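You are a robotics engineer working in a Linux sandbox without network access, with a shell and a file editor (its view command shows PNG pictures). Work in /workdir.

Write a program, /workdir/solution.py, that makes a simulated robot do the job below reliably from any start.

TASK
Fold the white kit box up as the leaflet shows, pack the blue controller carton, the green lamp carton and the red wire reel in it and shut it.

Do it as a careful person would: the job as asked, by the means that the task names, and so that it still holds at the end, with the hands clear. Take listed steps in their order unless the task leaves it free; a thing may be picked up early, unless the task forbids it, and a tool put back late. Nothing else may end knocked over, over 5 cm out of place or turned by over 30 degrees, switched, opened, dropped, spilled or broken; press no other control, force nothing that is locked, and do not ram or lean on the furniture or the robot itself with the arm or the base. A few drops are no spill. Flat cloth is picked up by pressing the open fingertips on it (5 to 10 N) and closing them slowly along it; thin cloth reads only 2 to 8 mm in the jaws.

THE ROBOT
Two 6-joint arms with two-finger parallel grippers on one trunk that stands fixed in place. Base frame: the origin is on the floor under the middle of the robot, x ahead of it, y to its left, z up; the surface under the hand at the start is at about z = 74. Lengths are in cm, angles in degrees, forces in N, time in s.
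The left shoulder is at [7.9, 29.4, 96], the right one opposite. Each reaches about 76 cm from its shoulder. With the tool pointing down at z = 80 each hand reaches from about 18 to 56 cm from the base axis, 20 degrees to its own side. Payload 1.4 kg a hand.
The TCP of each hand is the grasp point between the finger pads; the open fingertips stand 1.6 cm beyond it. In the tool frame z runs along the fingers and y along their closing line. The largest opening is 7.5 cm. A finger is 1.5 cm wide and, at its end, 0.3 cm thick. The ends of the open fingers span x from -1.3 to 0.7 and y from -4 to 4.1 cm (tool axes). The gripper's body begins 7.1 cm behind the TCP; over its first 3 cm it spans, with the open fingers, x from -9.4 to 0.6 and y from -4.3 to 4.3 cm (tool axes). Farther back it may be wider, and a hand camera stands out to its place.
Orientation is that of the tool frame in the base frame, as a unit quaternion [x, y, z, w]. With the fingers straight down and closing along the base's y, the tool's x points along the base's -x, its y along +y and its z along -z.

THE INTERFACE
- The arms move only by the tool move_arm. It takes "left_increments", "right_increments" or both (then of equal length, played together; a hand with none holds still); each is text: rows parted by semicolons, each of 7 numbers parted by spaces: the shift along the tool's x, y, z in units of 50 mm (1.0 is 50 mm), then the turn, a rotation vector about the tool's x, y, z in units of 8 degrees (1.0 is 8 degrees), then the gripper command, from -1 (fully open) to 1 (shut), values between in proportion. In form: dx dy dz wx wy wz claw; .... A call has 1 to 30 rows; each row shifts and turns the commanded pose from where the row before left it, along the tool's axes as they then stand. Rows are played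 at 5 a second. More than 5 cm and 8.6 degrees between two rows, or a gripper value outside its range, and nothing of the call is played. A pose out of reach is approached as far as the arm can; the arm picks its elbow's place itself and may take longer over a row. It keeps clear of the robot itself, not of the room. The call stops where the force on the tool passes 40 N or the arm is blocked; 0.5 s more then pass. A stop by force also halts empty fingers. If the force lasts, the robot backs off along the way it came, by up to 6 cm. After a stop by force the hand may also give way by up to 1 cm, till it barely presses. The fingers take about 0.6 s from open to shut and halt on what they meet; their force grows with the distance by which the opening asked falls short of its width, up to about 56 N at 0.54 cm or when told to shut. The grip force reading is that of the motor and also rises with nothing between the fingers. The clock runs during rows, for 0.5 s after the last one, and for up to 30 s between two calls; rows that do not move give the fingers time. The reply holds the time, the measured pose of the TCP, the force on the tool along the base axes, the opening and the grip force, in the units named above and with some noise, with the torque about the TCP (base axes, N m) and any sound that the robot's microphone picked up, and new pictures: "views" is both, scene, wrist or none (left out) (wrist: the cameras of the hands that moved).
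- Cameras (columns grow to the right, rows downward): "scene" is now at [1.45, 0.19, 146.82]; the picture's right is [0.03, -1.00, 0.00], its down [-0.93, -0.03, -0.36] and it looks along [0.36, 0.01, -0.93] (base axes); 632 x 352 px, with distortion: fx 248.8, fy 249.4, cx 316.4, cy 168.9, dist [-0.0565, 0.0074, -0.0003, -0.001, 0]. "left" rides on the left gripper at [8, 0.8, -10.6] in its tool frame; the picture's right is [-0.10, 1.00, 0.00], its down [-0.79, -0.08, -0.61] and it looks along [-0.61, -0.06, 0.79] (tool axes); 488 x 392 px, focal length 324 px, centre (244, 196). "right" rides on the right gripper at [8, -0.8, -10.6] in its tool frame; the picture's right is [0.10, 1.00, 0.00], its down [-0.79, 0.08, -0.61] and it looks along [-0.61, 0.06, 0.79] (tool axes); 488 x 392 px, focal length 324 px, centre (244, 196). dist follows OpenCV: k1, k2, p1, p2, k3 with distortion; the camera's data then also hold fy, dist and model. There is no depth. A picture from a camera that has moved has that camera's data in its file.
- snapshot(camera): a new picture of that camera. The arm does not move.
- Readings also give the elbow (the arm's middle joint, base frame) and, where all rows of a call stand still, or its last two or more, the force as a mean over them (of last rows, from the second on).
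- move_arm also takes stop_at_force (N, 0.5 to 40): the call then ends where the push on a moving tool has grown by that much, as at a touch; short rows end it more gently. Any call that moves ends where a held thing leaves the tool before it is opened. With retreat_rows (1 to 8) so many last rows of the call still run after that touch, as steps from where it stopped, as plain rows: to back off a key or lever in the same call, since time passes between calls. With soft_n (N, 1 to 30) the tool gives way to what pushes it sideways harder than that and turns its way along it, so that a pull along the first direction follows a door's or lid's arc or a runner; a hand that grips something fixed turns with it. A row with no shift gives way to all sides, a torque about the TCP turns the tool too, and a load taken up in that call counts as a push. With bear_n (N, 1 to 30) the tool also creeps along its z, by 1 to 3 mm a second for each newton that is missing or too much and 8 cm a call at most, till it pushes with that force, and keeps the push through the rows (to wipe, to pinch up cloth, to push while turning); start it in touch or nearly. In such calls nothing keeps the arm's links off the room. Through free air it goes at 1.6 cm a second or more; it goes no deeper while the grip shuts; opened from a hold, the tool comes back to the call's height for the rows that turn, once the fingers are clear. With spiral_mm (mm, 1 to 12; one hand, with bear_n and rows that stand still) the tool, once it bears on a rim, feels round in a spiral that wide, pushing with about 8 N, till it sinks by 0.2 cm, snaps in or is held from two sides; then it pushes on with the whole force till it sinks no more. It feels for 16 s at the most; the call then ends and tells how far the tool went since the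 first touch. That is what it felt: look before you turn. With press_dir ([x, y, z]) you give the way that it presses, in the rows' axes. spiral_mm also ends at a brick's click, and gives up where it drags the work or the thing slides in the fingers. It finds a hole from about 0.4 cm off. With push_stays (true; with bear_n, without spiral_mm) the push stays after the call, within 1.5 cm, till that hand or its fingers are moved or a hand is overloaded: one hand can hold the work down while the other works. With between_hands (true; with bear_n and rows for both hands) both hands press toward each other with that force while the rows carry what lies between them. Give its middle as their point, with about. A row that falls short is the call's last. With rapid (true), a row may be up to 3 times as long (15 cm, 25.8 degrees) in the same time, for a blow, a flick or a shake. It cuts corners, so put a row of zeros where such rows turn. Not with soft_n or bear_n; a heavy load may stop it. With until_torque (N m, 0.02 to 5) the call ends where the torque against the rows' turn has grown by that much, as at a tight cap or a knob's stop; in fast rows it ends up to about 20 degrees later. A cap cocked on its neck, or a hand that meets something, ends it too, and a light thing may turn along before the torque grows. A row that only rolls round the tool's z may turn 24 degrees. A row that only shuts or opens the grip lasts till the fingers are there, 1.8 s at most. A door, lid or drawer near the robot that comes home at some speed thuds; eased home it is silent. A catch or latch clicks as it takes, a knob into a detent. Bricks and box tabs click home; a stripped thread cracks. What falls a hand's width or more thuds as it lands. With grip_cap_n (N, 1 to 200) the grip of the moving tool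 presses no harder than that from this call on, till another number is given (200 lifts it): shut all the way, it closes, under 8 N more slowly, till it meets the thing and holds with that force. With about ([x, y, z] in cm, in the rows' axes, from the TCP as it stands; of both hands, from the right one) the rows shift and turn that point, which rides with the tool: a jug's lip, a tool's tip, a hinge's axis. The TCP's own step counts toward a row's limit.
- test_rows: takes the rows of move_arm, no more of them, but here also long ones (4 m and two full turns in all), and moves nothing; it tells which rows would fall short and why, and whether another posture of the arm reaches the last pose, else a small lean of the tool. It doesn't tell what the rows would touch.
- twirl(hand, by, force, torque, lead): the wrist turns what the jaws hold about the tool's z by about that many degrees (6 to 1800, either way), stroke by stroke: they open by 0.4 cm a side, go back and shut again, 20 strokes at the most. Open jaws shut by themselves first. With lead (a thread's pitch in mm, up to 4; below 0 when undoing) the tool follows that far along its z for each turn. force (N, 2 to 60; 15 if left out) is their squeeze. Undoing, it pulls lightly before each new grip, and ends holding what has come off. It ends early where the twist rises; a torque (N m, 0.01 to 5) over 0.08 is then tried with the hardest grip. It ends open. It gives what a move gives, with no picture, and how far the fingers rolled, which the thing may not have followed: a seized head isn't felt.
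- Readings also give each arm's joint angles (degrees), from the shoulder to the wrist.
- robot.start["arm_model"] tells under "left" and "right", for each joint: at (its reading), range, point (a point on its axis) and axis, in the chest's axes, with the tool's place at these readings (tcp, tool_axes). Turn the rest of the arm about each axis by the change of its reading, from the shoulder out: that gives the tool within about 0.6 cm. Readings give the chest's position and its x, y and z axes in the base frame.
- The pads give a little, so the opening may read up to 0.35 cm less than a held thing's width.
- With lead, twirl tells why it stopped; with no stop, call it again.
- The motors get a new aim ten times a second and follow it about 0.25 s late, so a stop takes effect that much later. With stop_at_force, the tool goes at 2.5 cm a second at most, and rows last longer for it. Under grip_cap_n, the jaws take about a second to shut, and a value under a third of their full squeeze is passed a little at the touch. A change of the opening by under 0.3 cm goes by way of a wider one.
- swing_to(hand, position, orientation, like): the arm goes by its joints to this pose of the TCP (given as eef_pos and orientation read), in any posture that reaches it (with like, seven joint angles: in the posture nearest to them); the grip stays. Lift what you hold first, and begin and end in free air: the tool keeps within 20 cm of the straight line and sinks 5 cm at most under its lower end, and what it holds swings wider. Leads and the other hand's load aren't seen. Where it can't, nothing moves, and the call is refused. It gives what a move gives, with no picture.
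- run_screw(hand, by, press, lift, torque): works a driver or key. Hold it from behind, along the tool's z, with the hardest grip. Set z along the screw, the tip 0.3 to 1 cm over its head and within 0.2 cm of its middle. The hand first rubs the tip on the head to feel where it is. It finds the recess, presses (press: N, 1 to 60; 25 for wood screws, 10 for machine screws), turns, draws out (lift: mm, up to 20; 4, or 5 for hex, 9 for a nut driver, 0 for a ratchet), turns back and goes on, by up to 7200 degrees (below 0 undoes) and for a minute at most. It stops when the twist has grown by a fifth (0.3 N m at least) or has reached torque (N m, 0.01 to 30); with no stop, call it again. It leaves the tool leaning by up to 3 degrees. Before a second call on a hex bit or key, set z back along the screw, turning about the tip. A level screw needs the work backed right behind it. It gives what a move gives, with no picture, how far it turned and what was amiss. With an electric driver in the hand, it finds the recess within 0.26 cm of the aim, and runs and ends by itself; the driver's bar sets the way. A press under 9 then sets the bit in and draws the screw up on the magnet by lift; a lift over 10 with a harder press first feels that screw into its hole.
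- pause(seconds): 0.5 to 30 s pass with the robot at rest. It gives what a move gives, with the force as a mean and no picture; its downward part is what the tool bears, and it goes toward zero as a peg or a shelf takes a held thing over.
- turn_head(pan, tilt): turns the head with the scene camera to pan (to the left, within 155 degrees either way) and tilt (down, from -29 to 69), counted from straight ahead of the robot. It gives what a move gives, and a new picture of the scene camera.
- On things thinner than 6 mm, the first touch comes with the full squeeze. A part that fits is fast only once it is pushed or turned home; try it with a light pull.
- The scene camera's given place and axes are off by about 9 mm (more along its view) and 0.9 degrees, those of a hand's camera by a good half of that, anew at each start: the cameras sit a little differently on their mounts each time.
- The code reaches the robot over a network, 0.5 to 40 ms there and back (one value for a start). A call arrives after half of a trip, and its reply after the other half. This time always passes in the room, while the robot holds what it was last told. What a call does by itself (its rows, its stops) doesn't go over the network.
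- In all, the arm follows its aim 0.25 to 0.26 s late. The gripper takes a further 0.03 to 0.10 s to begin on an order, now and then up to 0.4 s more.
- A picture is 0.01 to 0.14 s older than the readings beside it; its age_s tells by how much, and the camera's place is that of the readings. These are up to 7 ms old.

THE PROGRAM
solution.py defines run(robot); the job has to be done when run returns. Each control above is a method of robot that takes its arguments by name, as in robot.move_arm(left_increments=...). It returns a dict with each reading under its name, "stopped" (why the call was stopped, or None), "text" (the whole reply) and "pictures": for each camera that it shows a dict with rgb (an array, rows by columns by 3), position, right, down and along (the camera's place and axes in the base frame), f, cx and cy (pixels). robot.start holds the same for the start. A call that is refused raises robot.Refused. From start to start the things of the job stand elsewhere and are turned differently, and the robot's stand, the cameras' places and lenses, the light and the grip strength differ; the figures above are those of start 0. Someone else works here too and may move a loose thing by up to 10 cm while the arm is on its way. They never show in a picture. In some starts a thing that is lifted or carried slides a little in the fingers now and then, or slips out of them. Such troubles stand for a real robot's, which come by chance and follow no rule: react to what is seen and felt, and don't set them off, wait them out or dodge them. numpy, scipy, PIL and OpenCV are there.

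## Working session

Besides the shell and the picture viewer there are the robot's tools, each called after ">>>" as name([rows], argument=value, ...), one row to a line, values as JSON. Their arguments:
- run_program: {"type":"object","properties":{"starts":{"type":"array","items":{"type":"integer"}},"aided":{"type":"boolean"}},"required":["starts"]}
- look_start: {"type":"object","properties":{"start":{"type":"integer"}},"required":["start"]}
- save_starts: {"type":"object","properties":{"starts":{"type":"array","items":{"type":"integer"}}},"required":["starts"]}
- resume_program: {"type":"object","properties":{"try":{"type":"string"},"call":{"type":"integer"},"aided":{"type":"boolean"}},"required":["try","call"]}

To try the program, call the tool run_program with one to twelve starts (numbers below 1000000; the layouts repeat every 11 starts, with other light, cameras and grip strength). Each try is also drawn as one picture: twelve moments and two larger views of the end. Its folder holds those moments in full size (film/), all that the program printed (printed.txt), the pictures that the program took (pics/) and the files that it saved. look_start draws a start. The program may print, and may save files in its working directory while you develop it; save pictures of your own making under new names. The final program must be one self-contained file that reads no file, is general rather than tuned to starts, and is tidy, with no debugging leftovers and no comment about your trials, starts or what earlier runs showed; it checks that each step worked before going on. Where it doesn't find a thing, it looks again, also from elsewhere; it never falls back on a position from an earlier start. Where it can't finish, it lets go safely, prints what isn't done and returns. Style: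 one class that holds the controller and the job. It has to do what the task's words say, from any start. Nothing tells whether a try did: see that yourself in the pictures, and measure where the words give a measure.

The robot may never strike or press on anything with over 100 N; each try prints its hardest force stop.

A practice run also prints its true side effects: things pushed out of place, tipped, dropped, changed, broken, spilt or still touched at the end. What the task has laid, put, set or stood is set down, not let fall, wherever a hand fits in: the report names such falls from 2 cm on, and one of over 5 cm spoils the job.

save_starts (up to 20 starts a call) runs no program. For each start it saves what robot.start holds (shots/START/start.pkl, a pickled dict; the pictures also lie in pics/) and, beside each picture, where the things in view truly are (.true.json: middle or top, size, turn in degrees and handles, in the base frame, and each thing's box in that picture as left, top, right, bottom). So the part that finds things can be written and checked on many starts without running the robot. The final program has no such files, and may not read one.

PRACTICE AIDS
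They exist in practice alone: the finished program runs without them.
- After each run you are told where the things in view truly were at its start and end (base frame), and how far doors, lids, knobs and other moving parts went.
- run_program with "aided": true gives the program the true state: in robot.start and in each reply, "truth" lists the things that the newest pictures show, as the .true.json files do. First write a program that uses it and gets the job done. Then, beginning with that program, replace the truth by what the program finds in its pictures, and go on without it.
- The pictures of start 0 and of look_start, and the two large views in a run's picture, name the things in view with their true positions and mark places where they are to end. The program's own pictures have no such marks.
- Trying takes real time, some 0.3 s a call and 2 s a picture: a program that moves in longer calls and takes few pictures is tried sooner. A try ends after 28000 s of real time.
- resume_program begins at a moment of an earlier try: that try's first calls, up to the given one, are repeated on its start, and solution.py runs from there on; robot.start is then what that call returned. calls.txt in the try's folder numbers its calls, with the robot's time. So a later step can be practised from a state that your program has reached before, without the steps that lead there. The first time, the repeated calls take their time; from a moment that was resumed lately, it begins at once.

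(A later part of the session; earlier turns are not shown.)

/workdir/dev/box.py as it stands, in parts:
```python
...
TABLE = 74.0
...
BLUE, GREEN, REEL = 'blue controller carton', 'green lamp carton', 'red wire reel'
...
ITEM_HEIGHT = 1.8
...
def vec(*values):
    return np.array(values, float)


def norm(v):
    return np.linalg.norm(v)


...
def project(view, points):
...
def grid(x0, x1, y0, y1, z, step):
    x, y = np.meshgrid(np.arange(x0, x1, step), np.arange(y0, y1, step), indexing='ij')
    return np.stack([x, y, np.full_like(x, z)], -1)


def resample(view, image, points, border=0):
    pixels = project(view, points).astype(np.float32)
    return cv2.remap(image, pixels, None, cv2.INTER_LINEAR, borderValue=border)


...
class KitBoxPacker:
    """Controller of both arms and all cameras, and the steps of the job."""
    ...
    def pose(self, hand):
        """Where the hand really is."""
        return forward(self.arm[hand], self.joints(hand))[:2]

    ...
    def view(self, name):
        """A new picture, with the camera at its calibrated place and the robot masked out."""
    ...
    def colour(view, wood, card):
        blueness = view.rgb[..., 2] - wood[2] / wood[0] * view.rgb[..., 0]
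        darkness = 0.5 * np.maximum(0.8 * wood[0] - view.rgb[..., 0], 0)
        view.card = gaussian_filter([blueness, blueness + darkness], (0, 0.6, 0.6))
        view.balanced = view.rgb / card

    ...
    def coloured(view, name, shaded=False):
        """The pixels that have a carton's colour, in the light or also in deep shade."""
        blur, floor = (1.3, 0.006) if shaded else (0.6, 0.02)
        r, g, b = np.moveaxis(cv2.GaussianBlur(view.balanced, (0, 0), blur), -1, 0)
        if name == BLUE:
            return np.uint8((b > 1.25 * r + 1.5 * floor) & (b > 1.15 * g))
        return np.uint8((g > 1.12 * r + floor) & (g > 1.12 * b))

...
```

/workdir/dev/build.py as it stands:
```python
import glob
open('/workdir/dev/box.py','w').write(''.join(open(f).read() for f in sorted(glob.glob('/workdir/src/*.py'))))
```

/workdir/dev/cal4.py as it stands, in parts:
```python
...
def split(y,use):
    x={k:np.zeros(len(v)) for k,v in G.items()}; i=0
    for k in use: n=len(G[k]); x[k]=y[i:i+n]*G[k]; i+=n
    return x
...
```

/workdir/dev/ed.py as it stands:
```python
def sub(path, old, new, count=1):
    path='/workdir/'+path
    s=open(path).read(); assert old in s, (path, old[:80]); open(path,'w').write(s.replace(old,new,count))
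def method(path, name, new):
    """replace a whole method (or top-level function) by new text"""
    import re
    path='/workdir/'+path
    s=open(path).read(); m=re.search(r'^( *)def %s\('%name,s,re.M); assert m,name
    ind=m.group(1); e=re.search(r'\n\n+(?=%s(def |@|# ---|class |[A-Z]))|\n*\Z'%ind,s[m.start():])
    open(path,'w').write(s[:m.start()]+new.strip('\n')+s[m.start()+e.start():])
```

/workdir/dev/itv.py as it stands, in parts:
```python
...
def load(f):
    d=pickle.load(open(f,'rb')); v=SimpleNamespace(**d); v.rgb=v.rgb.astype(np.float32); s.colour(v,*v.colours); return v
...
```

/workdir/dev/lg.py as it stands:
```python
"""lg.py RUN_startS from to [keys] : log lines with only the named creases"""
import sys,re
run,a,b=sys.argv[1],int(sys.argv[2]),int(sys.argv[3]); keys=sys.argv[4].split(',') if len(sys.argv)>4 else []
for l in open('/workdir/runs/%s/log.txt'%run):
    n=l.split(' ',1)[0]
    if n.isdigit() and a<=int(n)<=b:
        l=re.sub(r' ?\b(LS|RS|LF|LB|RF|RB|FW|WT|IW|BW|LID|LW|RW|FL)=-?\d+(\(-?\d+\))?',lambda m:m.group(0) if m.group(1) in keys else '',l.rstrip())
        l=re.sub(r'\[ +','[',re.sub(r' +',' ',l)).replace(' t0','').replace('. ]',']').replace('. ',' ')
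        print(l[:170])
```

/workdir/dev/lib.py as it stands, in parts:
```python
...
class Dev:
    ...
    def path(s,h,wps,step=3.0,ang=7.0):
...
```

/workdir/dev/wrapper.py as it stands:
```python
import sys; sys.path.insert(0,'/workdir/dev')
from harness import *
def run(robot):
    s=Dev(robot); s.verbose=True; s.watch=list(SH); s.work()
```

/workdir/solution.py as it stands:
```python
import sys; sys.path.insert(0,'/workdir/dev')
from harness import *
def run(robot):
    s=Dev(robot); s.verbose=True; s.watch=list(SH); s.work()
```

```bash
cd /workdir && cat src/g_pack.py src/d_items.py
```

```text
    # ---------------------------------------------------------------- the lid's panels and the packing

    def fold_flap(self):
        self.station(LID_TO_RIGHT, 3)
        self.fold_up('right', 'flap')

    def fold_wing(self, side):
        self.station(LID_TO_ROBOT, 1.4)
        self.fold_up(OTHER[side], side + ' wing')

    def packing_pose(self, name, hand, R):
        """The pose in which a hand that has taken an item with the axes R sets it down in the box."""
        x, y = PLACES[name]
        camera = self.way({BLUE: -SIDE[hand] * Y, GREEN: X, REEL: self.reel_end * Y}[name])
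        return self.at(x, 0.25 + self.reel_end * y, CARD + 0.5), turn(Z, heading(camera) - heading(R[:, 0])) @ R

    def packing_grasp(self, name, grasps):
        for hand, R in grasps:
            p, axes = self.packing_pose(name, hand, R)
            if self.reachable(hand, [(p + 7 * Z, axes), (p, axes)]) == 2:
                return hand, R, R
        return None

    def inside(self, name, place):
        """Whether an item lies on the box's floor, clear of where the wings and the flap go."""
        x, y, _ = (vec(*place[:2], TABLE) - self.at(0, 0, 0)) @ turn(Z, self.box[2])
        half = vec(*ITEMS[name]) / 2
        reach = half if name == REEL else abs(turn(Z, place[2] - self.box[2])[:2, :2]) @ half
        return abs(x) + reach[0] < 8.0 and abs(y - 0.4) + reach[1] < 5.8

    def pack(self, name):
        self.station(PACKING)
        self.locate(*self.loose)
        self.reel_end = self.reel_end or -np.sign(self.items[REEL][1])
        hand, taken = self.pick(name, lambda grasps: self.packing_grasp(name, grasps))
        p, R = self.packing_pose(name, hand, taken)
        self.travel({hand: (vec(*p[:2], TABLE + 6.9), R, 0)}, height=6.9)
        self.check_place(hand)
        view = self.view(hand)
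        view.mask[:] = 0
        tip = self.pose(hand)[0]
        seen = self.find_item(view, name, tip[2] - TABLE - 0.45)
        if seen is None or norm(seen[:2] - tip[:2]) > 2.5:
            raise Trouble(f'the {name} has shifted in the fingers')
        p, R = self.packing_pose(name, hand, taken)
        along = level(heading(R[:, 0]))
        p -= along * (along[:2] @ (seen[:2] - tip[:2]))
        self.release(hand, p + self.settle(hand, p + 6.1 * Z, R), R)
        seen = self.find_item(self.view(hand), name, CARD)
        self.retire(hand)
        if seen is None:
            seen = self.find_item(self.view('scene'), name, CARD)
        if seen is None or not self.inside(name, seen):
            raise Trouble(f'the {name} does not lie in its place in the box')
        self.items[name] = seen
        self.loose.remove(name)
    def locate(self, *names):
        """Find these items with the head and the hands, if need be from other places."""
        missing = set(names)
        for station in (None, (27, 38, 0), (27, 24, 90), (42, 22, 0), (27, 26, -90)):
            if station:
                x, y, roll = station
                self.travel({hand: (vec(x, y * SIDE[hand], TABLE + 17), tool(level(180 + roll * SIDE[hand])), OPEN)
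                             for hand in HANDS})
            for camera in ('scene', 'right', 'left'):
                view = self.view(camera) if missing else None
                for name in sorted(missing):
                    place = self.find_item(view, name)
                    if place is not None:
                        self.items[name] = place
                        missing.remove(name)
            if not missing:
                return self.retire(*HANDS) if station else None
        raise Trouble('not found: ' + ', '.join(sorted(missing)))

    # ---------------------------------------------------------------- carrying the items

    def obstacles(self, name):
        """Points on the box's edges and on the upper edges of all items but this one."""
        points = [edge_points(panel_frames(self.box, self.bend), np.arange(len(EDGE_POINT)))]
        circle = np.array([level(angle) for angle in range(0, 360, 9)])
        for other, (x, y, yaw) in self.items.items():
            if other != name:
                rim = circle if other == REEL else circle / abs(circle).max(1, keepdims=True)
                points.append((rim * vec(*ITEMS[other], 0) / 2) @ turn(Z, yaw).T + (x, y, TABLE + ITEM_HEIGHT))
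        return np.vstack(points)

    def room_for_fingers(self, name, p, R, opening):
        """Whether the fingers can come down to this pose at an item without meeting anything else."""
        x, y, z = ((self.obstacles(name) - p) @ R).T
        return not ((z < -0.4) & (z - 0.8 < x) & (x < 1.1) & (abs(y) < opening / 2 + 0.5 - 0.18 * z)).any()

    def room_for_item(self, name, place):
        """Whether an item can lie at this place, on the table and clear of walls and other items."""
        x, y, z = ((self.obstacles(name) - (*place[:2], TABLE)) @ turn(Z, place[2])).T
        now = self.items[name]
        return (place[0] > min(self.table_edge + 1, now[0]) and abs(place[1]) < max(40, abs(now[1]) + 0.1)
                and not ((z > 1) & (abs(x) < ITEMS[name][0] / 2) & (abs(y) < ITEMS[name][1] / 2)).any())

    def ground(self, place):
        """The point under an item: on the table, or on the card if it lies on the box."""
        p = vec(*place[:2], TABLE)
        depth, _ = cast(panel_frames(self.box, self.bend), p + Z, -Z[None])
        return p + CARD * Z * (depth[0] < 1)

    def grasps(self, name, place):
        """The hands and axes that can take an item across its width, the most upright first."""
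        p, yaw = self.ground(place) + 0.45 * Z, place[2]
        for lean in (0, 8, -8, 16, -16):
            for hand in sorted(HANDS, key=lambda hand: -SIDE[hand] * p[1]):
                inward = unit((self.arm[hand].point[0] - p) * [1, 1, 0])
                ways = [inward, -X, Y, -Y] if name == REEL else [level(yaw), -level(yaw)]
                for camera in sorted(ways, key=lambda way: -way @ inward):
                    R = tool(camera, camera, lean)
                    if (self.room_for_fingers(name, p, R, ITEMS[name][1] + 1.2)
                            and self.reachable(hand, [(p + z * Z, R) for z in (4.5, 0, 7.5)]) == 3):
                        yield hand, R

    def draw_in(self, name):
        """Press on an item that cannot be grasped where it lies, and slide it to where it can."""
        place = self.items[name]
        top = self.ground(place) + ITEM_HEIGHT * Z
        hand = 'left' if top[1] > 0 else 'right'
        for length, angle in product((3, 4, 5, 7, 10), sorted(range(-180, 180, 30), key=abs)):
            way = level(angle) * (1 if top[0] < 35 else -1)
            room = [self.room_for_item(name, place + k * way) for k in range(1, length + 2)]
            if not (room == sorted(room) and all(room[-3:])  # it may begin on top of something
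                    and all(any(self.grasps(name, place + k * way)) for k in (length - 1.5, length))):
                continue
            for ahead, lean, camera in product((0, 1.2), (15, 30, 0), (-X, -Y * SIDE[hand], Y * SIDE[hand])):
                p, R = top + ahead * way, tool(camera, way, lean)
                if (self.reachable(hand, [(p + 6 * Z, R), (p, R), (p + length * way, R)]) == 3
                        and all(self.room_for_fingers(name, p + k * way + Z / 4, R, 0) for k in range(length + 1))):
                    self.travel({hand: (p + 3 * Z, R, 0)}, height=8, grip_cap_n=200)
                    push = -self.press(hand, p, R, 7) * Z
                    self.go(hand, *[self.pushing(hand, p + k * way, R, push) for k in np.arange(length) + 1.5])
                    self.go(hand, (p + length * way + Z, R), step=0.3)
                    return self.retire(hand)
        raise Trouble(f'the {name} is out of reach')

    def pick(self, name, choose):
        """Take an item. `choose` turns the possible grasps into a hand, its axes and a plan."""
        hand = None
        for _ in range(5):
            before, last = self.items[name], hand
            choice = choose(self.grasps(name, before))
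            hand = choice and choice[0]
            if last not in (None, hand):
                self.retire(last)
            if choice is None:
                self.draw_in(name)
                self.locate(name)
                continue
            hand, R, plan = choice
            self.travel({hand: (vec(*before[:2], TABLE + 6.5), R, OPEN)}, height=8, grip_cap_n=200)
            seen = self.find_item(self.view(hand), name)
            if seen is None:
                self.retire(hand)
                self.locate(name)
                continue
            self.items[name] = seen
            twist = wrap(2 * (seen[2] - before[2])) / 2
            if norm((seen - before)[:2]) < 1.2 and abs(twist) < 8:
                break
        else:
            raise Trouble(f'the {name} cannot be taken')
        p, R = self.ground(seen) + 0.45 * Z, turn(Z, twist) @ R
        above = p + 2.3 * Z
        if not self.room_for_fingers(name, p, R, OPEN + 1):
            above = p + 5.8 * Z
            self.grip(hand, ITEMS[name][1] + 1.2)
        self.go(hand, (p + self.settle(hand, above, R), R), stop_at_force=14)
        self.grip(hand, 0, 14)
        if abs(self.width(hand) + 0.1 - ITEMS[name][1]) > 0.45:
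            raise Trouble(f'the {name} is not between the fingers')
        self.carrying = hand, p, R
        return hand, plan

    def release(self, hand, p, R):
        """Set a held item down with the fingertips at p, let go of it and rise."""
        self.move({hand: [(p, R)]}, step=1, stop_at_force=12)
        p, R = self.aim(hand)
        if p[2] > TABLE + 1.6:
            raise Trouble('something is in the way of the item')
        self.carrying = None
        self.grip(hand, min(OPEN, self.width(hand) + 0.9))
        self.go(hand, (p - 2.5 * R[:, 2], R), (p - 2.5 * R[:, 2] + 5 * Z, R), step=2)

    def parking_place(self, name, grasps):
        """A grasp, and a free place for the item beside the working area with the tool's axes there."""
        obstacles = self.obstacles(name)
        for hand, R in grasps:
            axes = turn(Z, 180 - heading(R[:, 0])) @ R
            for y, x in product((38, 40.5), np.arange(max(self.table_edge + 7, 29), 52)):
                p = vec(x, y * SIDE[hand], TABLE + 0.55)
                if (np.linalg.norm(obstacles - p, axis=1).min() > 5.8
                        and self.reachable(hand, [(p, axes), (p + 10.5 * Z, axes)]) == 2):
                    return hand, R, (p, axes)
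        return None

    def park(self, name):
        hand, (p, R) = self.pick(name, lambda grasps: self.parking_place(name, grasps))
        line, obstacles = np.linspace(self.items[name][:2], p[:2], 20), self.obstacles(name)
        passed = np.linalg.norm(obstacles[:, None, :2] - line, axis=2).min(1) < 7
        height = obstacles[passed, 2].max(initial=TABLE + CARD) - TABLE + 1.5
        self.travel({hand: (vec(*p[:2], TABLE + height), R, 0)}, height=height)
        self.release(hand, p, R)
        self.retire(hand)

    def clear_table(self):
        """Put aside all items that lie where the box is to be worked on, or half hidden by the stand."""
        for _ in range(len(self.loose) + 3):
            self.locate(*self.loose)
            near = [name for name in self.loose if abs(self.items[name][1]) < 34 or self.items[name][0] < 23]
            if not near:
                return
            self.park(max(near, key=lambda name: abs(self.items[name][1])))
        raise Trouble('the table cannot be cleared')

    # ---------------------------------------------------------------- moving the box

    def slide(self, spots, to):
        """Press on the flat blank at these spots and draw it toward the pose `to`."""
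        axes = {hand: tool(-X, SIDE[hand] * Y, 12) for hand in spots}
        self.travel({hand: (spots[hand] + 2 * Z, axes[hand], 0) for hand in spots}, height=7, grip_cap_n=200)
        asked = {hand: self.press(hand, spots[hand], axes[hand], 9) for hand in spots}
        origin, change = self.at(0, 0, 0), to - self.box
        change += (14 * np.sign(change[2]) * Z if len(spots) > 1 else 1.5 * unit(change))  # the arms give
        paths = {hand: [] for hand in spots}
        for part in np.linspace(0, 1, int(norm(change[:2]) + abs(change[2]) / 5) + 3):
            for hand, spot in spots.items():
                p = origin + part * vec(*change[:2], 0) + turn(Z, part * change[2]) @ (spot - origin)
                paths[hand].append(self.pushing(hand, p, axes[hand], -asked[hand] * Z))
        self.move(paths, wait=1)
        self.move({hand: [(vec(*self.aim(hand)[0][:2], TABLE + 1.3), axes[hand])] for hand in spots}, step=0.3)
        self.box = to
        self.retire(*spots)

    def facing_away(self):
        return vec(max(min(36, self.leaflet - 32), self.table_edge + 6), 0, -90)

    def line_up(self, goal):
        """Slide the flat blank one stroke toward a pose: with one hand to shift it, with two to turn it."""
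        shift, spin = (goal - self.box)[:2], wrap(goal[2] - self.box[2])
        middle = self.at(0, 0, CARD)
        if norm(shift) > 6 or abs(spin) < 5:
            hand = 'left' if middle[1] > 0 else 'right'
            spot = middle + 4 * unit((self.arm[hand].point[0] - middle) * [1, 1, 0])
            self.slide({hand: spot}, vec(*goal[:2], self.box[2]))
        else:
            spin = spin / np.ceil(abs(spin) / 46)
            self.slide({hand: middle + 10.5 * SIDE[hand] * level(90 - spin / 2) for hand in HANDS},
                       vec(*goal[:2], self.box[2] + spin))
        self.look(moved=2)
```

```bash
cd /workdir && sed -n 1,110p src/c_vision.py; ls runs/088_start73/v08[78]*; python3 - <<'EOF'
import pickle,cv2,numpy as np
v=pickle.load(open('/workdir/runs/088_start73/v0883.pkl','rb'))
cv2.imwrite('/workdir/tmp/a.png',cv2.resize(v['rgb'][...,::-1],None,fx=1.5,fy=1.5))
EOF
```

```text
    # ---------------------------------------------------------------- pictures

    def view(self, name):
        """A new picture, with the camera at its calibrated place and the robot masked out."""
        if name != 'scene':
            self.call('pause', seconds=0.5)
        view = camera_of(self.call('snapshot', camera=name)['pictures'][name])
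        view.name, view.given = name, (view.p, view.R)
        view.q = None if name == 'scene' else self.joints(name)
        view.p, view.R = self.camera_pose(view, self.arm, self.head)
        view.mask = self.robot_mask(view)
        if name not in self.colours:
            self.colours[name] = self.learn_colours(view)
        self.colour(view, *self.colours[name])
        return view

    @staticmethod
    def colour(view, wood, card):
        blueness = view.rgb[..., 2] - wood[2] / wood[0] * view.rgb[..., 0]
        darkness = 0.5 * np.maximum(0.8 * wood[0] - view.rgb[..., 0], 0)
        view.card = gaussian_filter([blueness, blueness + darkness], (0, 0.6, 0.6))
        view.balanced = view.rgb / card

    def camera_pose(self, view, arms, head):
        p, R = view.given
        if view.name == 'scene':
            return p + head[:3], from_rotvec(head[3:]) @ R
        nominal, arm = self.nominal[view.name], arms[view.name]
        (read, read_axes), (true, true_axes) = forward(nominal, view.q)[:2], forward(arm, view.q)[:2]
        axes = R @ nominal.eye_axes.T
        tip = true + (p - axes @ nominal.eye - read)
        axes = true_axes @ read_axes.T @ axes
        return tip + axes @ arm.eye, axes @ arm.eye_axes

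    def robot_mask(self, view):
        mask = np.zeros(view.rgb.shape[:2], np.uint8)
        for hand in HANDS:
            tip, R, joints, _ = forward(self.arm[hand], self.joints(hand))
            own, half = view.name == hand, self.width(hand) / 2
            margin = 0.35 if hand in self.tips else 1.0
            margin += 0 if own else 0.4
            solids = [[(x, y, z) for x in (1, -9.6) for y in (-6.5, 6.5) for z in (-8.3, -13)]]
            sections = ((margin, -0.5, 0.25), (-4, -4.2, 1.0), (-8.7, -9.4, 2.6))
            for way in (1, -1):
                solids += [[(x, way * (half + y), z) for z, fin, thick in pair
                            for x in (0.6 + margin, fin - margin) for y in (-margin, thick + margin)]
                           for pair in (sections[:2], sections[1:])]
            solids = [tip + np.array(solid) @ R.T for solid in solids]
            if not own:
                ball = np.vstack([np.eye(3), -np.eye(3)])
                wrist = tip - 16 * R[:, 2]
                for a, b, radius in ((wrist, tip + R @ self.arm[hand].eye, 3.2),
                                     (wrist, joints[4], 6.5), (joints[4], joints[3], 7),
                                     (joints[3], joints[2], 8), (joints[2], joints[1], 8)):
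                    solids.append(np.vstack([a + radius * ball, b + radius * ball]))
            for solid in solids:
                if ((solid - view.p) @ view.R[:, 2] > 3).any():
                    outline = cv2.convexHull(project(view, solid).astype(np.int32))
                    cv2.fillConvexPoly(mask, outline, 1)
        return mask

    @staticmethod
    def learn_colours(view):
        """The colours that this camera gives to the wood and to the white card."""
        table = grid(28, 62, -35, 35, TABLE, 0.4)
        colours = resample(view, view.rgb, table)[resample(view, view.mask, table, 1) == 0]
        colours = colours[colours[:, 0] > 40]
        if len(colours) < 200:
            raise Trouble(f'the {view.name} camera does not see the table')
        ratio = colours[:, 2] / colours[:, 0]
        split = np.mean(np.percentile(ratio, [5, 92]))
        return np.median(colours[ratio < split], 0), np.median(colours[ratio >= split], 0)

    def cardness(self, view, points):
        """From -1 for wood to 1 for card at these points, and 0 where the view cannot tell."""
        wood, card = self.colours[view.name]
        colours = resample(view, view.balanced, points)
        ratio, low = colours[..., 2] / (colours[..., 0] + 1e-3), wood[2] / wood[0] * card[0] / card[2]
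        score = np.clip(2 * (ratio - low) / (1 - low) - 1, -1, 1)
        seen = (resample(view, view.mask, points, 1) == 0) & (colours[..., 0] > 0.15)
        return (score * seen * np.where(score > 0, np.minimum(colours[..., 0] / 0.6, 1), 1)).astype(np.float32)

    # ---------------------------------------------------------------- the box

    def search_box(self, view, turns, bend):
        """Score and pose of the best match of the box's silhouette, turned by any of these angles."""
        step, reach = 0.5, 32
        x, y, yaw = self.box
        around = grid(x - reach, x + reach + 0.1, y - reach, y + reach + 0.1, TABLE, step)
        depth, _ = cast(panel_frames(self.box, bend), view.p, around.reshape(-1, 3) - view.p)
        shape = (depth < 2).reshape(around.shape[:2]).astype(np.float32)
        template = 2.5 * shape - 1.5 * cv2.dilate(shape, np.ones((11, 11)))
        seen = self.cardness(view, grid(15 - reach, 70 + reach, -40 - reach, 40 + reach, TABLE, step))
        matches = []
        for angle in turns:
            spin = cv2.getRotationMatrix2D((reach / step, reach / step), float(angle), 1)
            scores = cv2.matchTemplate(seen, cv2.warpAffine(template, spin, shape.shape), cv2.TM_CCORR)
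            _, score, _, (column, row) = cv2.minMaxLoc(scores)
            matches.append((score, 15 + row * step, -40 + column * step, wrap(yaw + angle)))
        return max(matches)[0], vec(*max(matches)[1:])

    @staticmethod
    def fit(views, box, bend, spread, reach):
        """Fit the box's edges to the views.

        The unknowns are the box's x, y and yaw, the bends, and a shift and a turn of each camera.
        `spread` is how far each may stray, `reach` how far off an edge is first looked for.
        """
        first = 3 + len(CREASES)
        prior = np.r_[box, [bend[name] for name in CREASES], np.zeros(6 * len(views))]
runs/088_start73/v0870.pkl
runs/088_start73/v0871.pkl
runs/088_start73/v0874.pkl
runs/088_start73/v0880.pkl
runs/088_start73/v0881.pkl
runs/088_start73/v0883.pkl
```

View /workdir/tmp/a.png

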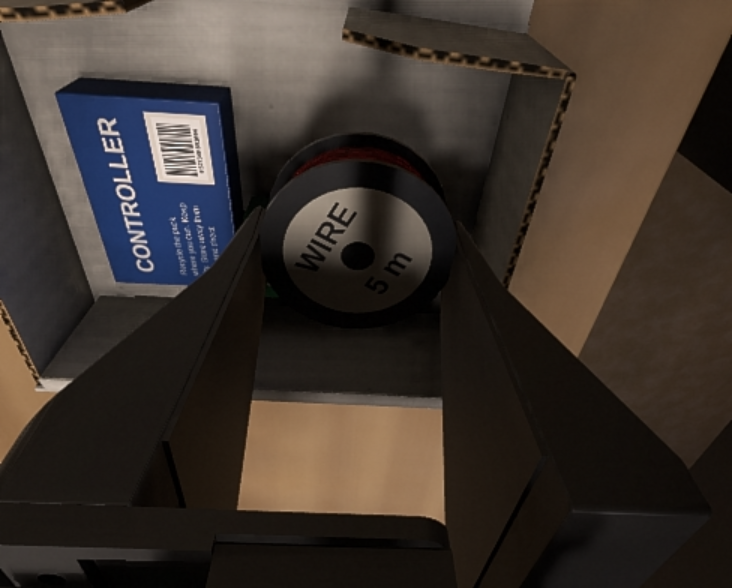

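```bash
cd /workdir && grep -n "def coloured" -A95 src/c_vision.py; ls dev
```

```text
325:    def coloured(view, name, shaded=False):
326-        """The pixels that have a carton's colour, in the light or also in deep shade."""
327-        blur, floor = (1.3, 0.006) if shaded else (0.6, 0.02)
328-        r, g, b = np.moveaxis(cv2.GaussianBlur(view.balanced, (0, 0), blur), -1, 0)
329-        if name == BLUE:
330-            return np.uint8((b > 1.25 * r + 1.5 * floor) & (b > 1.15 * g))
331-        return np.uint8((g > 1.12 * r + floor) & (g > 1.12 * b))
332-
333-    def find_carton(self, view, name, height, shaded=False):
334-        """Centre and heading of a carton whose bottom is this high, from its coloured outline."""
335-        blobs = cv2.morphologyEx(self.coloured(view, name, shaded), cv2.MORPH_CLOSE, np.ones((5, 5)))
336-        length, width = ITEMS[name]
337-        corners = np.array([(x * length / 2, y * width / 2, z * ITEM_HEIGHT)
338-                            for x in (1, -1) for y in (1, -1) for z in (0, 1)])
339-        compass = np.array([level(angle)[:2] for angle in range(0, 360, 10)]).T
340-        top, found = TABLE + height + ITEM_HEIGHT, []
341-        for contour in cv2.findContours(blobs, cv2.RETR_EXTERNAL, cv2.CHAIN_APPROX_SIMPLE)[0]:
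342-            outline = on_plane(view, cv2.convexHull(contour), top)[:, :2].astype(np.float32)
343-            x, y = outline.mean(0)
344-            if not (0.5 < cv2.contourArea(outline) / (length * width) < 2.2 and 12 < x < 75 and abs(y) < 55):
345-                continue
346-            extent = (outline @ compass).max(0)
347-
348-            def misses(pose):
349-                ends = vec(*pose[:2], TABLE + height) + corners @ turn(Z, pose[2]).T - view.p
350-                shadow = view.p + ends * (top - view.p[2]) / ends[:, 2:]
351-                return np.r_[(shadow[:, :2] @ compass).max(0) - extent - pose[3], pose[3]]
352-
353-            found += [least_squares(misses, (x, y, yaw, 0.1), loss='cauchy', f_scale=0.15)
354-                      for yaw in (0, 45, 90, 135)]
355-        found = [fit for fit in found if np.median(abs(fit.fun)) < 0.3 and abs(fit.x[3] - 0.2) < 0.6]
356-        if found:
357-            return min(found, key=lambda fit: fit.cost).x[:3]
358-        return None if shaded else self.find_carton(view, name, height, shaded=True)
359-
360-    def find_reel(self, view, height):
361-        """Centre of the reel whose bottom is this high: a white label inside a dark rim."""
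362-        step = 0.12
363-        table = grid(12, 70, -55, 58, TABLE + height + ITEM_HEIGHT, step)
364-        seen = resample(view, view.mask | self.coloured(view, GREEN), table, 1) == 0
365-        seen &= (table - view.p) @ view.R[:, 2] > 5
366-        red, _, blue = np.moveaxis(np.sqrt(resample(view, view.balanced, table)), -1, 0)
367-        white, shade = np.minimum(red, blue), 0.3 * red + 0.7 * blue
368-        radius = np.linalg.norm(np.mgrid[-20:21, -20:21], axis=0) * step
369-        label, rim = (radius > 0.6) & (radius < 1.55), (radius > 1.95) & (radius < 2.3)
370-        compass = np.arctan2(*np.mgrid[-20:21, -20:21]) // (np.pi / 3) % 6
371-
372-        def mean(image, zone):
373-            return cv2.filter2D(np.float32(image), -1, zone / zone.sum())
374-
375-        steps = np.sort([mean(white, label & (compass == k)) - mean(shade, rim & (compass == k))
376-                         for k in range(6)], 0)
377-        score = (steps[0] + steps[1] + steps.mean(0)) / 3 / (mean(white, label) + 0.1)
378-        score *= mean(seen, radius < 2.3) > 0.93
379-        row, column = np.unravel_index(score.argmax(), score.shape)
380-        return vec(*table[row, column, :2], 0) if score[row, column] > 0.23 else None
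381-
382-    def find_item(self, view, name, height=0.0):
383-        return self.find_reel(view, height) if name == REEL else self.find_carton(view, name, height)
384-
__pycache__
box.py
box_070.py
box_074.py
box_075.py
box_077.py
box_084.py
box_088.py
build.py
cal1.py
cal2.py
cal3.py
cal4.py
cal5.py
dry.py
ed.py
fr.py
fr2.py
harness.py
itv.py
lat.py
lg.py
lib.py
lk.py
mech.py
mont.py
offline.py
offs.py
ov.py
sheet.py
sum.sh
t1.py
t2.py
top.py
vis.py
wrapper.py
```

```bash
cd /workdir && cat > dev/reel.py <<'EOF'
"""offline check of the reel finder on all saved views in which it was asked for"""
import sys,glob,pickle,re
sys.path.insert(0,'/workdir/dev')
from box import *
from multiprocessing import Pool
def load(f):
    d=pickle.load(open(f,'rb')); v=SimpleNamespace(**d); v.rgb=v.rgb.astype(np.float32); KitBoxPacker.colour(v,*d['colours']); return v
def scores(view,height):
    step=0.12
    table = grid(12, 70, -55, 58, TABLE + height + ITEM_HEIGHT, step)
    seen = resample(view, view.mask | KitBoxPacker.coloured(view, GREEN), table, 1) == 0
    seen &= (table - view.p) @ view.R[:, 2] > 5
    red, _, blue = np.moveaxis(np.sqrt(resample(view, view.balanced, table)), -1, 0)
    white, shade = np.minimum(red, blue), 0.3 * red + 0.7 * blue
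    radius = np.linalg.norm(np.mgrid[-20:21, -20:21], axis=0) * step
    label, rim = (radius > 0.6) & (radius < 1.55), (radius > 1.95) & (radius < 2.3)
    compass = np.arctan2(*np.mgrid[-20:21, -20:21]) // (np.pi / 3) % 6
    def mean(image, zone): return cv2.filter2D(np.float32(image), -1, zone / zone.sum())
    steps = np.sort([mean(white, label & (compass == k)) - mean(shade, rim & (compass == k)) for k in range(6)], 0)
    score = (steps[0] + steps[1] + steps.mean(0)) / 3 / (mean(white, label) + 0.1)
    score *= mean(seen, radius < 2.3) > 0.93
    return table,score
def one(f):
    v=load(f); t=v.T.get(REEL)
    if not t: return None
    h=t['centre'][2]-0.9-TABLE
    if h>3: v.mask[:]=0
    table,score=scores(v,h)
    near=np.linalg.norm(table[...,:2]-t['centre'][:2],axis=-1)<2.0
    far=np.linalg.norm(table[...,:2]-t['centre'][:2],axis=-1)>2.5
    k=np.unravel_index((score*far).argmax(),score.shape)
    return f,v.name,h,score[near].max(initial=0),score[k],table[k][:2].round(1),project(v,table[k]).round(0)
if __name__=='__main__':
    fs=[]
    for d in sorted(glob.glob('/workdir/runs/08[148]_*')+glob.glob('/workdir/runs/078_*')):
        fs+=[d+'/v%04d.pkl'%int(l.split()[0]) for l in open(d+'/log.txt') if ' item red ' in l]
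    import os; fs=[f for f in fs if os.path.exists(f)]
    with Pool(4) as p: r=[x for x in p.map(one,fs) if x]
    pickle.dump(r,open('/workdir/tmp/reel.pkl','wb'))
    for tag,sel in (('held',lambda x:x[2]>3),('scene',lambda x:x[2]<=3 and x[1]=='scene'),('hand',lambda x:x[2]<=3 and x[1]!='scene')):
        q=[x for x in r if sel(x)]
        print(tag,len(q),'true',np.percentile([x[3] for x in q],[0,2,10,50]).round(2),'false',np.percentile([x[4] for x in q],[50,90,98,100]).round(2))
        for x in sorted(q,key=lambda x:x[3]-x[4])[:8]: print('  ',x[0][14:],x[1],'%.1f %.2f %.2f'%x[2:5],x[5],x[6])
EOF
nproc; time python3 dev/reel.py
```

```text
2
held 55 true [0.3  0.3  0.32 0.36] false [0.25 0.36 0.39 0.39]
   088_start73/v0994.pkl right 6.6 0.36 0.39 [45.5 16.6] [ 28. 373.]
   088_start73/v0949.pkl right 6.5 0.36 0.39 [45.4 16.4] [ 28. 374.]
   088_start73/v0883.pkl right 6.5 0.36 0.38 [45.6 16.3] [ 28. 374.]
   088_start73/v0905.pkl right 6.7 0.37 0.38 [45.4 16.2] [ 28. 374.]
   088_start73/v0971.pkl right 6.5 0.36 0.37 [45.4 16.3] [ 30. 374.]
   088_start73/v1017.pkl right 6.8 0.36 0.36 [45.5 16.3] [ 30. 374.]
   088_start73/v0927.pkl right 6.6 0.36 0.36 [45.4 15.9] [ 30. 374.]
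   088_start81/v0857.pkl right 6.7 0.32 0.31 [43.9 14.1] [ 44. 356.]
scene 686 true [ 0.   -0.   -0.    0.34] false [0.08 0.13 0.17 0.22]
   081_start48/v0777.pkl scene 0.0 -0.00 0.18 [ 22.3 -25.7] [409. 236.]
   084_start63/v0853.pkl scene 0.0 0.02 0.20 [ 43.3 -36.8] [443. 174.]
   081_start48/v0086.pkl scene 0.0 -0.00 0.17 [ 22.4 -25.6] [409. 236.]
   081_start48/v0077.pkl scene 0.0 -0.00 0.17 [ 22.4 -25.5] [408. 236.]
   081_start48/v0102.pkl scene 0.0 -0.00 0.16 [ 22.3 -25.6] [409. 236.]
   078_start41/v0308.pkl scene 0.0 0.00 0.16 [ 42.8 -36.6] [451. 175.]
   078_start37/v0086.pkl scene 0.0 -0.00 0.16 [ 22.4 -24.9] [402. 233.]
   078_start37/v0856.pkl scene 0.0 -0.00 0.16 [ 22.4 -24.9] [402. 233.]
hand 469 true [0.   0.   0.   0.32] false [0.09 0.14 0.17 0.21]
   081_start54/v0055.pkl left 0.0 0.00 0.18 [40.9  7.5] [ 18. 219.]
   081_start59/v0090.pkl right 0.0 -0.00 0.18 [46.6 -4. ] [471. 224.]
   084_start65/v0085.pkl left 0.0 0.00 0.17 [41.9  7.2] [ 18. 186.]
   084_start69/v0094.pkl left 0.0 0.00 0.17 [53.   1.3] [ 15. 264.]
   084_start69/v0103.pkl left 0.0 0.00 0.16 [52.6  0.9] [ 15. 259.]
   081_start59/v0081.pkl right 0.0 -0.00 0.16 [46.1 -4.6] [471. 223.]
   084_start65/v0076.pkl left 0.0 0.00 0.16 [42.1  7.2] [ 18. 190.]
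   081_start54/v0084.pkl left 0.0 0.00 0.15 [40.9  8. ] [ 18. 184.]
real	4m36.743s
user	8m22.059s
sys	0m43.851s
```

```bash
cd /workdir && cat > tmp/e1.py <<'EOF'
import sys; sys.path.insert(0,'dev')
from ed import *
f='src/g_pack.py'
sub(f,'''        view = self.view(hand)
        view.mask[:] = 0
        tip = self.pose(hand)[0]
''','''        view, tip = self.view(hand), self.pose(hand)[0]
        cv2.circle(view.mask, project(view, tip).astype(int).tolist(), 130, 0, -1)  # also look at the fingertips
''')
EOF
python3 tmp/e1.py && python3 dev/build.py; python3 dev/lg.py 088_start83 752 870 | grep -v -E "hardest|withdraw" | cut -c1-130; python3 dev/lg.py 088_start80 854 866 | cut -c1-130
```

```text
752 item gree r [38 -38 2.] err [-0.4 -0.2 2]
753 pick/travel l[6.7 -35.5 6.4] F[0 -1 1] w7.5 B35.5,2.1,180
755 item blue l [29 37.9 0.9] err [0 0.2 -0.1]
756 pick/settle l[6.5 -35.6 2.7] F[1 0 0] w7.5 B35.5,2.1,180
757 pick/settle l[6.1 -35.9 2.6] F[1 0 1] w7.5 B35.5,2.1,180
758 pack/pick l[6.2 -36.1 0.5] F[0 0 0] w7.5 B35.5,2.1,180
759 pick/grip l[6.1 -36.2 0.4] F[1 1 0] w5.1 B35.5,2.1,180
760 ! stopped in row 12 (left hand): the held thing left the tool; the commanded pose is now the measured one
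760 pack/travel l[-5.9 -19.8 7.7] F[-1 -2 0] w3.3 B35.5,2.1,180
760 TROUBLE a hand was stopped on its way: stopped in row 12 (left hand): the held thing left the tool; the commanded pose is now 
760 <lambda> l[-5.9 -19.8 7.7] F[-1 -2 0] w3.3 B35.5,2.1,180
764 retire/travel B35.5,2.1,180
765 travel/anchor B35.5,2.1,180
766 look 0.78 box [35 1.9 179.6] err [-0.5 -0.2 -0.4]
767 item blue s [35.7 32.8 -17.2] err [0 -0.1 0.8]
767 item gree s None
767 item red s [29.3 -38 0] err [-0.5 0 0]
769 item gree r [38 -38 2.1] err [-0.4 -0.2 2.1]
770 pick/travel l[-0.2 -30.8 6.7] F[0 -1 1] w7.5 B35.5,2.1,180
772 item blue l [35.6 33 -18] err [-0.1 0.1 -0]
773 pick/settle l[-0.2 -31.1 3] F[1 0 2] w7.5 B35.5,2.1,180
774 pick/settle l[-0.2 -31.1 2.7] F[2 1 2] w7.5 B35.5,2.1,180
775 pack/pick l[-0.3 -31.1 0.5] F[0 -1 2] w7.5 B35.5,2.1,180
776 pick/grip l[-0.6 -31 0.4] F[-2 0 2] w5.1 B35.5,2.1,180
777 pack/travel l[-4.1 0.4 7] F[3 -3 0] w5.1 B35.5,2.1,180
780 look l 0.69 box [35.1 1.9 179.5] err [-0.4 -0.2 -0.5]
782 item blue l [39.2 1.8 90.6] err [-0.3 0.2 0.6]
783 pack/settle l[-4.2 0.6 7] F[4 -3 -1] w5.1 B35.5,2.1,180
784 pack/release l[-4.1 0.6 1.1] F[1 -1 1] w5.1 B35.5,2.1,180
785 release/grip l[-4.1 0.6 1] F[1 -2 1] w6.0 B35.5,2.1,180
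786 pack/release l[-4.3 0.8 8] F[-1 0 -2] w6.0 B35.5,2.1,180
788 item blue l [39.2 1.4 89.2] err [-0.4 -0.1 -0.8]
789 retire/travel B35.5,2.1,180
790 MARK 10 pack the blue controller carton clock 1294.7 real 1375
791 look 0.76 box [35.1 2 179.5] err [-0.4 -0.1 -0.5]
792 item gree s None
792 item red s [29.3 -38 0] err [-0.5 0 0]
794 item gree r [37.9 -38 2] err [-0.5 -0.2 2]
795 pick/travel r[-3.1 39.8 6.9] F[-1 -1 2] w7.5 B35.5,2.1,180
796 travel/anchor B35.5,2.1,180
798 item gree r [38 -38 -1.1] err [-0.4 -0.2 -1.1]
799 pick/settle r[-3.2 39.9 3.1] F[0 0 1] w7.5 B35.5,2.1,180
800 pick/settle r[-3.3 39.9 2.7] F[0 0 3] w7.5 B35.5,2.1,180
801 pack/pick r[-3.2 40 0.5] F[1 0 2] w7.5 B35.5,2.1,180
802 pick/grip r[-3.3 40 0.4] F[1 0 2] w3.7 B35.5,2.1,180
803 pack/travel r[2.7 -2.3 7.2] F[3 4 0] w3.7 B35.5,2.1,180
806 look r 0.63 box [35.2 2 179.3] err [-0.3 -0.1 -0.7]
808 item gree r [32.2 4.2 -1.1] err [-0.3 -0.1 -2.1]
809 pack/settle r[2.7 -2.3 7.2] F[3 3 0] w3.7 B35.5,2.1,180
810 pack/settle r[3 -2.1 7] F[-1 0 1] w3.7 B35.5,2.1,180
811 pack/release r[3.2 -2 0.9] F[0 1 0] w3.7 B35.5,2.1,180
812 release/grip r[3.2 -2.1 0.8] F[2 3 1] w4.6 B35.5,2.1,180
813 pack/release r[2.9 -2.5 7.8] F[0 0 -2] w4.6 B35.5,2.1,180
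815 item gree r [31.9 4.1 0.5] err [-0.4 0 0.5]
816 retire/travel B35.5,2.1,180
817 MARK 11 pack the green lamp carton clock 1330.1 real 1405
818 look 0.75 box [35.1 2 179.5] err [-0.4 -0.1 -0.5]
819 item red s [29.3 -38 0] err [-0.5 0 0]
820 pick/travel r[5.5 40.1 6.6] F[-1 1 1] w7.5 B35.5,2.1,180
822 item red r [29.4 -38.1 0] err [-0.4 -0.1 0]
823 pick/settle r[5.4 40.2 2.8] F[0 0 1] w7.5 B35.5,2.1,180
824 pack/pick r[5.4 40.1 0.6] F[0 1 2] w7.5 B35.5,2.1,180
825 pick/grip r[5.3 40.1 0.4] F[0 1 0] w4.7 B35.5,2.1,180
826 pack/travel r[3.3 2.6 6.8] F[2 4 0] w4.6 B35.5,2.1,180
829 look r 0.50 box [35.2 2 179.3] err [-0.3 -0.1 -0.7]
831 item red r [31.9 -1.4 0] err [-0.1 -1.2 0]
832 pack/settle r[3.2 1.7 6.9] F[2 3 -1] w4.6 B35.5,2.1,180
833 pack/settle r[3.3 1.8 6.8] F[-1 -2 -1] w4.6 B35.5,2.1,180
834 ! stopped in row 7 (right hand): the force on the tool changed by as much as was asked; the commanded pose now lies on the row
834 pack/release r[3.6 2.2 2.5] F[0 0 1] w4.6 B35.5,2.1,180
834 TROUBLE something is in the way of the item ['pack', 'release']
834 <lambda> r[3.6 2.2 2.5] F[0 0 1] w4.6 B35.5,2.1,180
835 put_back/travel r[6.2 39.8 1.9] F[0 0 5] w4.7 B35.5,2.1,180
836 travel/anchor B35.5,2.1,180
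837 ! stopped in row 2 (right hand): the force on the tool changed by as much as was asked; the commanded pose now lies on the row
837 put_back/release r[5.4 40.2 1.1] F[-2 0 2] w4.7 B35.5,2.1,180
838 release/grip r[5.5 40.1 1] F[1 0 -1] w5.6 B35.5,2.1,180
839 put_back/release r[4.9 40.2 8.2] F[1 0 -2] w5.6 B35.5,2.1,180
843 retire/travel B35.5,2.1,180
844 travel/anchor B35.5,2.1,180
845 look 0.74 box [35.1 2 179.6] err [-0.4 -0.1 -0.4]
846 item red s [29.3 -38 0] err [-0.6 0 0]
847 pick/travel r[5.6 40 6.6] F[1 0 1] w7.5 B35.5,2.1,180
849 item red r [29.4 -38.1 0] err [-0.5 -0.1 0]
850 pick/settle r[5.5 40 2.8] F[1 0 1] w7.5 B35.5,2.1,180
851 pick/settle r[5.4 40.2 2.7] F[2 -1 2] w7.5 B35.5,2.1,180
852 pack/pick r[5.4 40.2 0.5] F[0 0 1] w7.5 B35.5,2.1,180
853 pick/grip r[5.2 40.3 0.5] F[1 -1 2] w4.7 B35.5,2.1,180
854 pack/travel r[3.3 2.6 7] F[2 3 0] w4.7 B35.5,2.1,180
857 look r 0.55 box [35.2 2 179.3] err [-0.3 -0.1 -0.7]
859 item red r [31.8 -0.5 0] err [-0.2 -0.1 0]
860 pack/settle r[3.4 2.5 7] F[2 4 0] w4.7 B35.5,2.1,180
861 pack/settle r[3.6 2.9 6.8] F[0 -1 0] w4.7 B35.5,2.1,180
862 pack/release r[3.5 2.9 0.9] F[0 0 2] w4.7 B35.5,2.1,180
863 release/grip r[3.5 2.9 0.9] F[2 2 1] w5.6 B35.5,2.1,180
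864 pack/release r[3.3 2.7 7.9] F[1 0 -2] w5.6 B35.5,2.1,180
866 item red r [31.6 -0.8 0] err [-0.3 -0.2 0]
867 retire/travel B35.5,2.1,180
868 MARK 12 pack the red wire reel clock 1406.8 real 1468
869 look 0.74 box [35.1 2.1 179.7] err [-0.4 -0 -0.3]
870 look 0.74 box [35.1 2.1 179.7] err [-0.4 -0 -0.3]
854 item gree s [28.6 -37.9 1.4] err [-0.7 -0 1.4]
854 item red s None
856 item red r [38.4 -38 0] err [-0.6 -0.2 0]
857 pick/travel r[6.6 39.7 6.6] F[0 0 1] w7.5 B36.3,2.1,179
859 item gree r [28.9 -38.1 1.5] err [-0.4 -0.2 1.5]
860 pick/settle r[6.3 40 2.8] F[-1 1 2] w7.5 B36.3,2.1,179
861 pick/settle r[6.2 40.2 2.6] F[2 -1 1] w7.5 B36.3,2.1,179
862 ! stopped in row 1 (right hand): the force on the tool changed by as much as was asked; the commanded pose now lies on the row
862 pack/pick r[6.3 40.2 1.9] F[-2 -1 3] w7.5 B36.3,2.1,179
862 TROUBLE the right hand was stopped: stopped in row 1 (right hand): the force on the tool changed by as much as was asked; the 
862 <lambda> r[6.3 40.2 1.9] F[-2 -1 3] w7.5 B36.3,2.1,179
863 back_off/withdraw r[6 40.2 2.1] F[0 1 -2] w7.5 B36.3,2.1,179
864 back_off/withdraw r[6 40.3 2.2] F[-1 0 -2] w7.5 B36.3,2.1,179
865 back_off/withdraw r[5.7 40.3 9.8] F[0 0 -2] w7.5 B36.3,2.1,179
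866 retire/travel B36.3,2.1,179
```

```bash
cd /workdir; grep -h -E "DROPPED|TROUBLE|MARK|FAILED|resumed" runs/079*/log.txt runs/080*/log.txt | cut -c1-150; ls -d runs/079* runs/080*; grep -h -B1 -A1 "left the tool" runs/0[78]*/log.txt | grep "pack/travel\|park/travel" | cut -c1-70; cat src/y_job.py
```

```text
746 resumed (np.float64(0.04894328467737798), '/workdir/runs/078_start45/ck0746.key')
775 DROPPED blue (0, -2) -> [-0.3 -0.8  1.2] tilt 0 yaw 106.0
775 TROUBLE simulated slip ['pack', 'travel']
793 DROPPED blue (0, -7.5) -> [ -0.1 -12.7   0.9] tilt 180 yaw -92.0
793 TROUBLE simulated slip ['pack', 'travel']
823 MARK 10 pack the blue controller carton clock 1306.0 real 95
837 DROPPED gree (1, 15) -> [ 0.7 15.6  1.2] tilt 0 yaw 159.0
837 TROUBLE simulated slip ['pack', 'travel']
853 DROPPED gree (-1, -1) -> [-0.9 -0.5  2.6] tilt 26 yaw 178.0
853 TROUBLE simulated slip ['pack', 'travel']
866 TROUBLE the green lamp carton is out of reach ['pack', 'pick', 'draw_in']
870 TROUBLE the green lamp carton is out of reach ['pack', 'pick', 'draw_in']
874 TROUBLE the green lamp carton is out of reach ['pack', 'pick', 'draw_in']
878 TROUBLE the green lamp carton is out of reach ['pack', 'pick', 'draw_in']
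882 TROUBLE the green lamp carton is out of reach ['pack', 'pick', 'draw_in']
882 FAILED Trouble('the green lamp carton is out of reach') [('logged', 56), ('pack', 1636), ('pick', 1097), ('draw_in', 1085)]
746 resumed (np.float64(0.04894328467737798), '/workdir/runs/078_start45/ck0746.key')
787 MARK 10 pack the blue controller carton clock 1254.5 real 52
801 DROPPED gree (-1, -1) -> [-0.9 -0.3  2.7] tilt 27 yaw 179.0
801 TROUBLE simulated slip ['pack', 'travel']
863 DROPPED gree (3, 6.6) -> [-2.   8.2  3.7] tilt 126 yaw -21.0
863 TROUBLE simulated slip ['pack', 'travel']
889 TROUBLE the green lamp carton is out of reach ['pack', 'pick', 'draw_in']
930 TROUBLE the green lamp carton cannot be taken ['pack', 'pick']
947 TROUBLE the right hand was stopped: stopped in row 1 (right hand): the force on the tool changed by as much as was asked; the commanded pose now l
967 TROUBLE the right hand was stopped: stopped in row 2 (right hand): the force on the tool changed by as much as was asked; the commanded pose now l
988 TROUBLE the right hand was stopped: stopped in row 2 (right hand): the force on the tool changed by as much as was asked; the commanded pose now l
992 FAILED Trouble("the right hand was stopped: stopped in row 2 (right hand): the force on the tool changed by [('clear_table', 1164), ('park', 1149)
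runs/079_start45
runs/080_start45
820 pack/travel l[ -7.  -18.2   7.3] F[-3  1  0] w3.4 LS=90 RS=89 LF=9
833 pack/travel l[ -7.3 -10.    7.2] F[-3 -1 -1] w3.4 LS=90 RS=89 LF=9
59 park/travel r[46.3  4.   1.8] F[1 0 1] w2.8  B43.0,6.1,-113 t0
871 pack/travel l[-6.2 -9.9  7.5] F[-4  1  0] w3.4 LS=90 RS=89 LF=90 L
883 pack/travel l[-5.7 -4.5  7.1] F[-4  0 -1] w3.4 LS=90 RS=91 LF=90 L
775 pack/travel l[ -7.9 -14.4   7.4] F[-4  1  0] w3.4 LS=91 RS=89 LF=9
838 pack/travel r[-3.7 23.7  7.2] F[-4  0  1] w2.7 LS=91 RS=89 LF=90 L
760 pack/travel l[ -5.9 -19.8   7.7] F[-1 -2  0] w3.3 LS=90 RS=89 LF=9
    # ---------------------------------------------------------------- the job

    def prepare(self):
        self.persist(self.survey)
        self.persist(self.calibrate)
        self.persist(self.clear_table)
        self.persist(self.station, self.facing_away())
        self.persist(self.calibrate)

    def steps(self):
        return [('make room', self.prepare),
                ('fold the left side', lambda: self.persist(self.fold_side, 'left')),
                ('fold the right side', lambda: self.persist(self.fold_side, 'right')),
                ('fold the front ears', lambda: self.persist(self.fold_ears, 'front')),
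                ('fold the back ears', lambda: self.persist(self.fold_ears, 'back')),
                ('fold the double front wall', lambda: self.persist(self.fold_front)),
                ('fold the flap', lambda: self.persist(self.fold_flap)),
                ('fold the right wing', lambda: self.persist(self.fold_wing, 'right')),
                ('fold the left wing', lambda: self.persist(self.fold_wing, 'left')),
                *[(f'pack the {name}', lambda name=name: self.persist(self.pack, name)) for name in ITEMS],
                ('shut the lid', lambda: self.persist(self.shut_lid))]

    def work(self):
        steps = self.steps()
        for done, (_, step) in enumerate(steps):
            self.working = {}
            try:
                step()
            except Trouble as trouble:
                print(f'Stopped: {trouble}. Not done: ' + '; '.join(text for text, _ in steps[done:]) + '.')
                return
        print('The kit box is folded, packed and shut.')
```

```bash
cd /workdir && cat > tmp/r2.py <<'EOF'
import sys; sys.path.insert(0,'/workdir/dev')
from reel import *
r=[x for x in pickle.load(open('/workdir/tmp/reel.pkl','rb')) if x[2]>3]
out=[]
for x in r[::3]+r[-9:]:
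    v=load(x[0]); t=v.T[REEL]; tip=vec(*t['centre'])-0.45*Z
    cv2.circle(v.mask, project(v, tip).astype(int).tolist(), 130, 0, -1)
    table,score=scores(v,x[2]); d=np.linalg.norm(table[...,:2]-t['centre'][:2],axis=-1)
    out.append((score[d<2].max(),score[d>2.5].max()))
print(np.round(out,2).T)
EOF
python3 tmp/r2.py; cp dev/wrapper.py solution.py; cp dev/box.py dev/box_089.py
```

```text
[[0.33 0.37 0.33 0.32 0.37 0.34 0.32 0.34 0.37 0.38 0.3  0.32 0.38 0.36
  0.36 0.38 0.32 0.32 0.38 0.39 0.3  0.32 0.34 0.33 0.32 0.35 0.4  0.38]
 [0.25 0.25 0.19 0.16 0.28 0.15 0.19 0.23 0.23 0.14 0.23 0.23 0.15 0.12
  0.13 0.23 0.17 0.16 0.2  0.24 0.25 0.17 0.22 0.23 0.16 0.27 0.25 0.2 ]]
```

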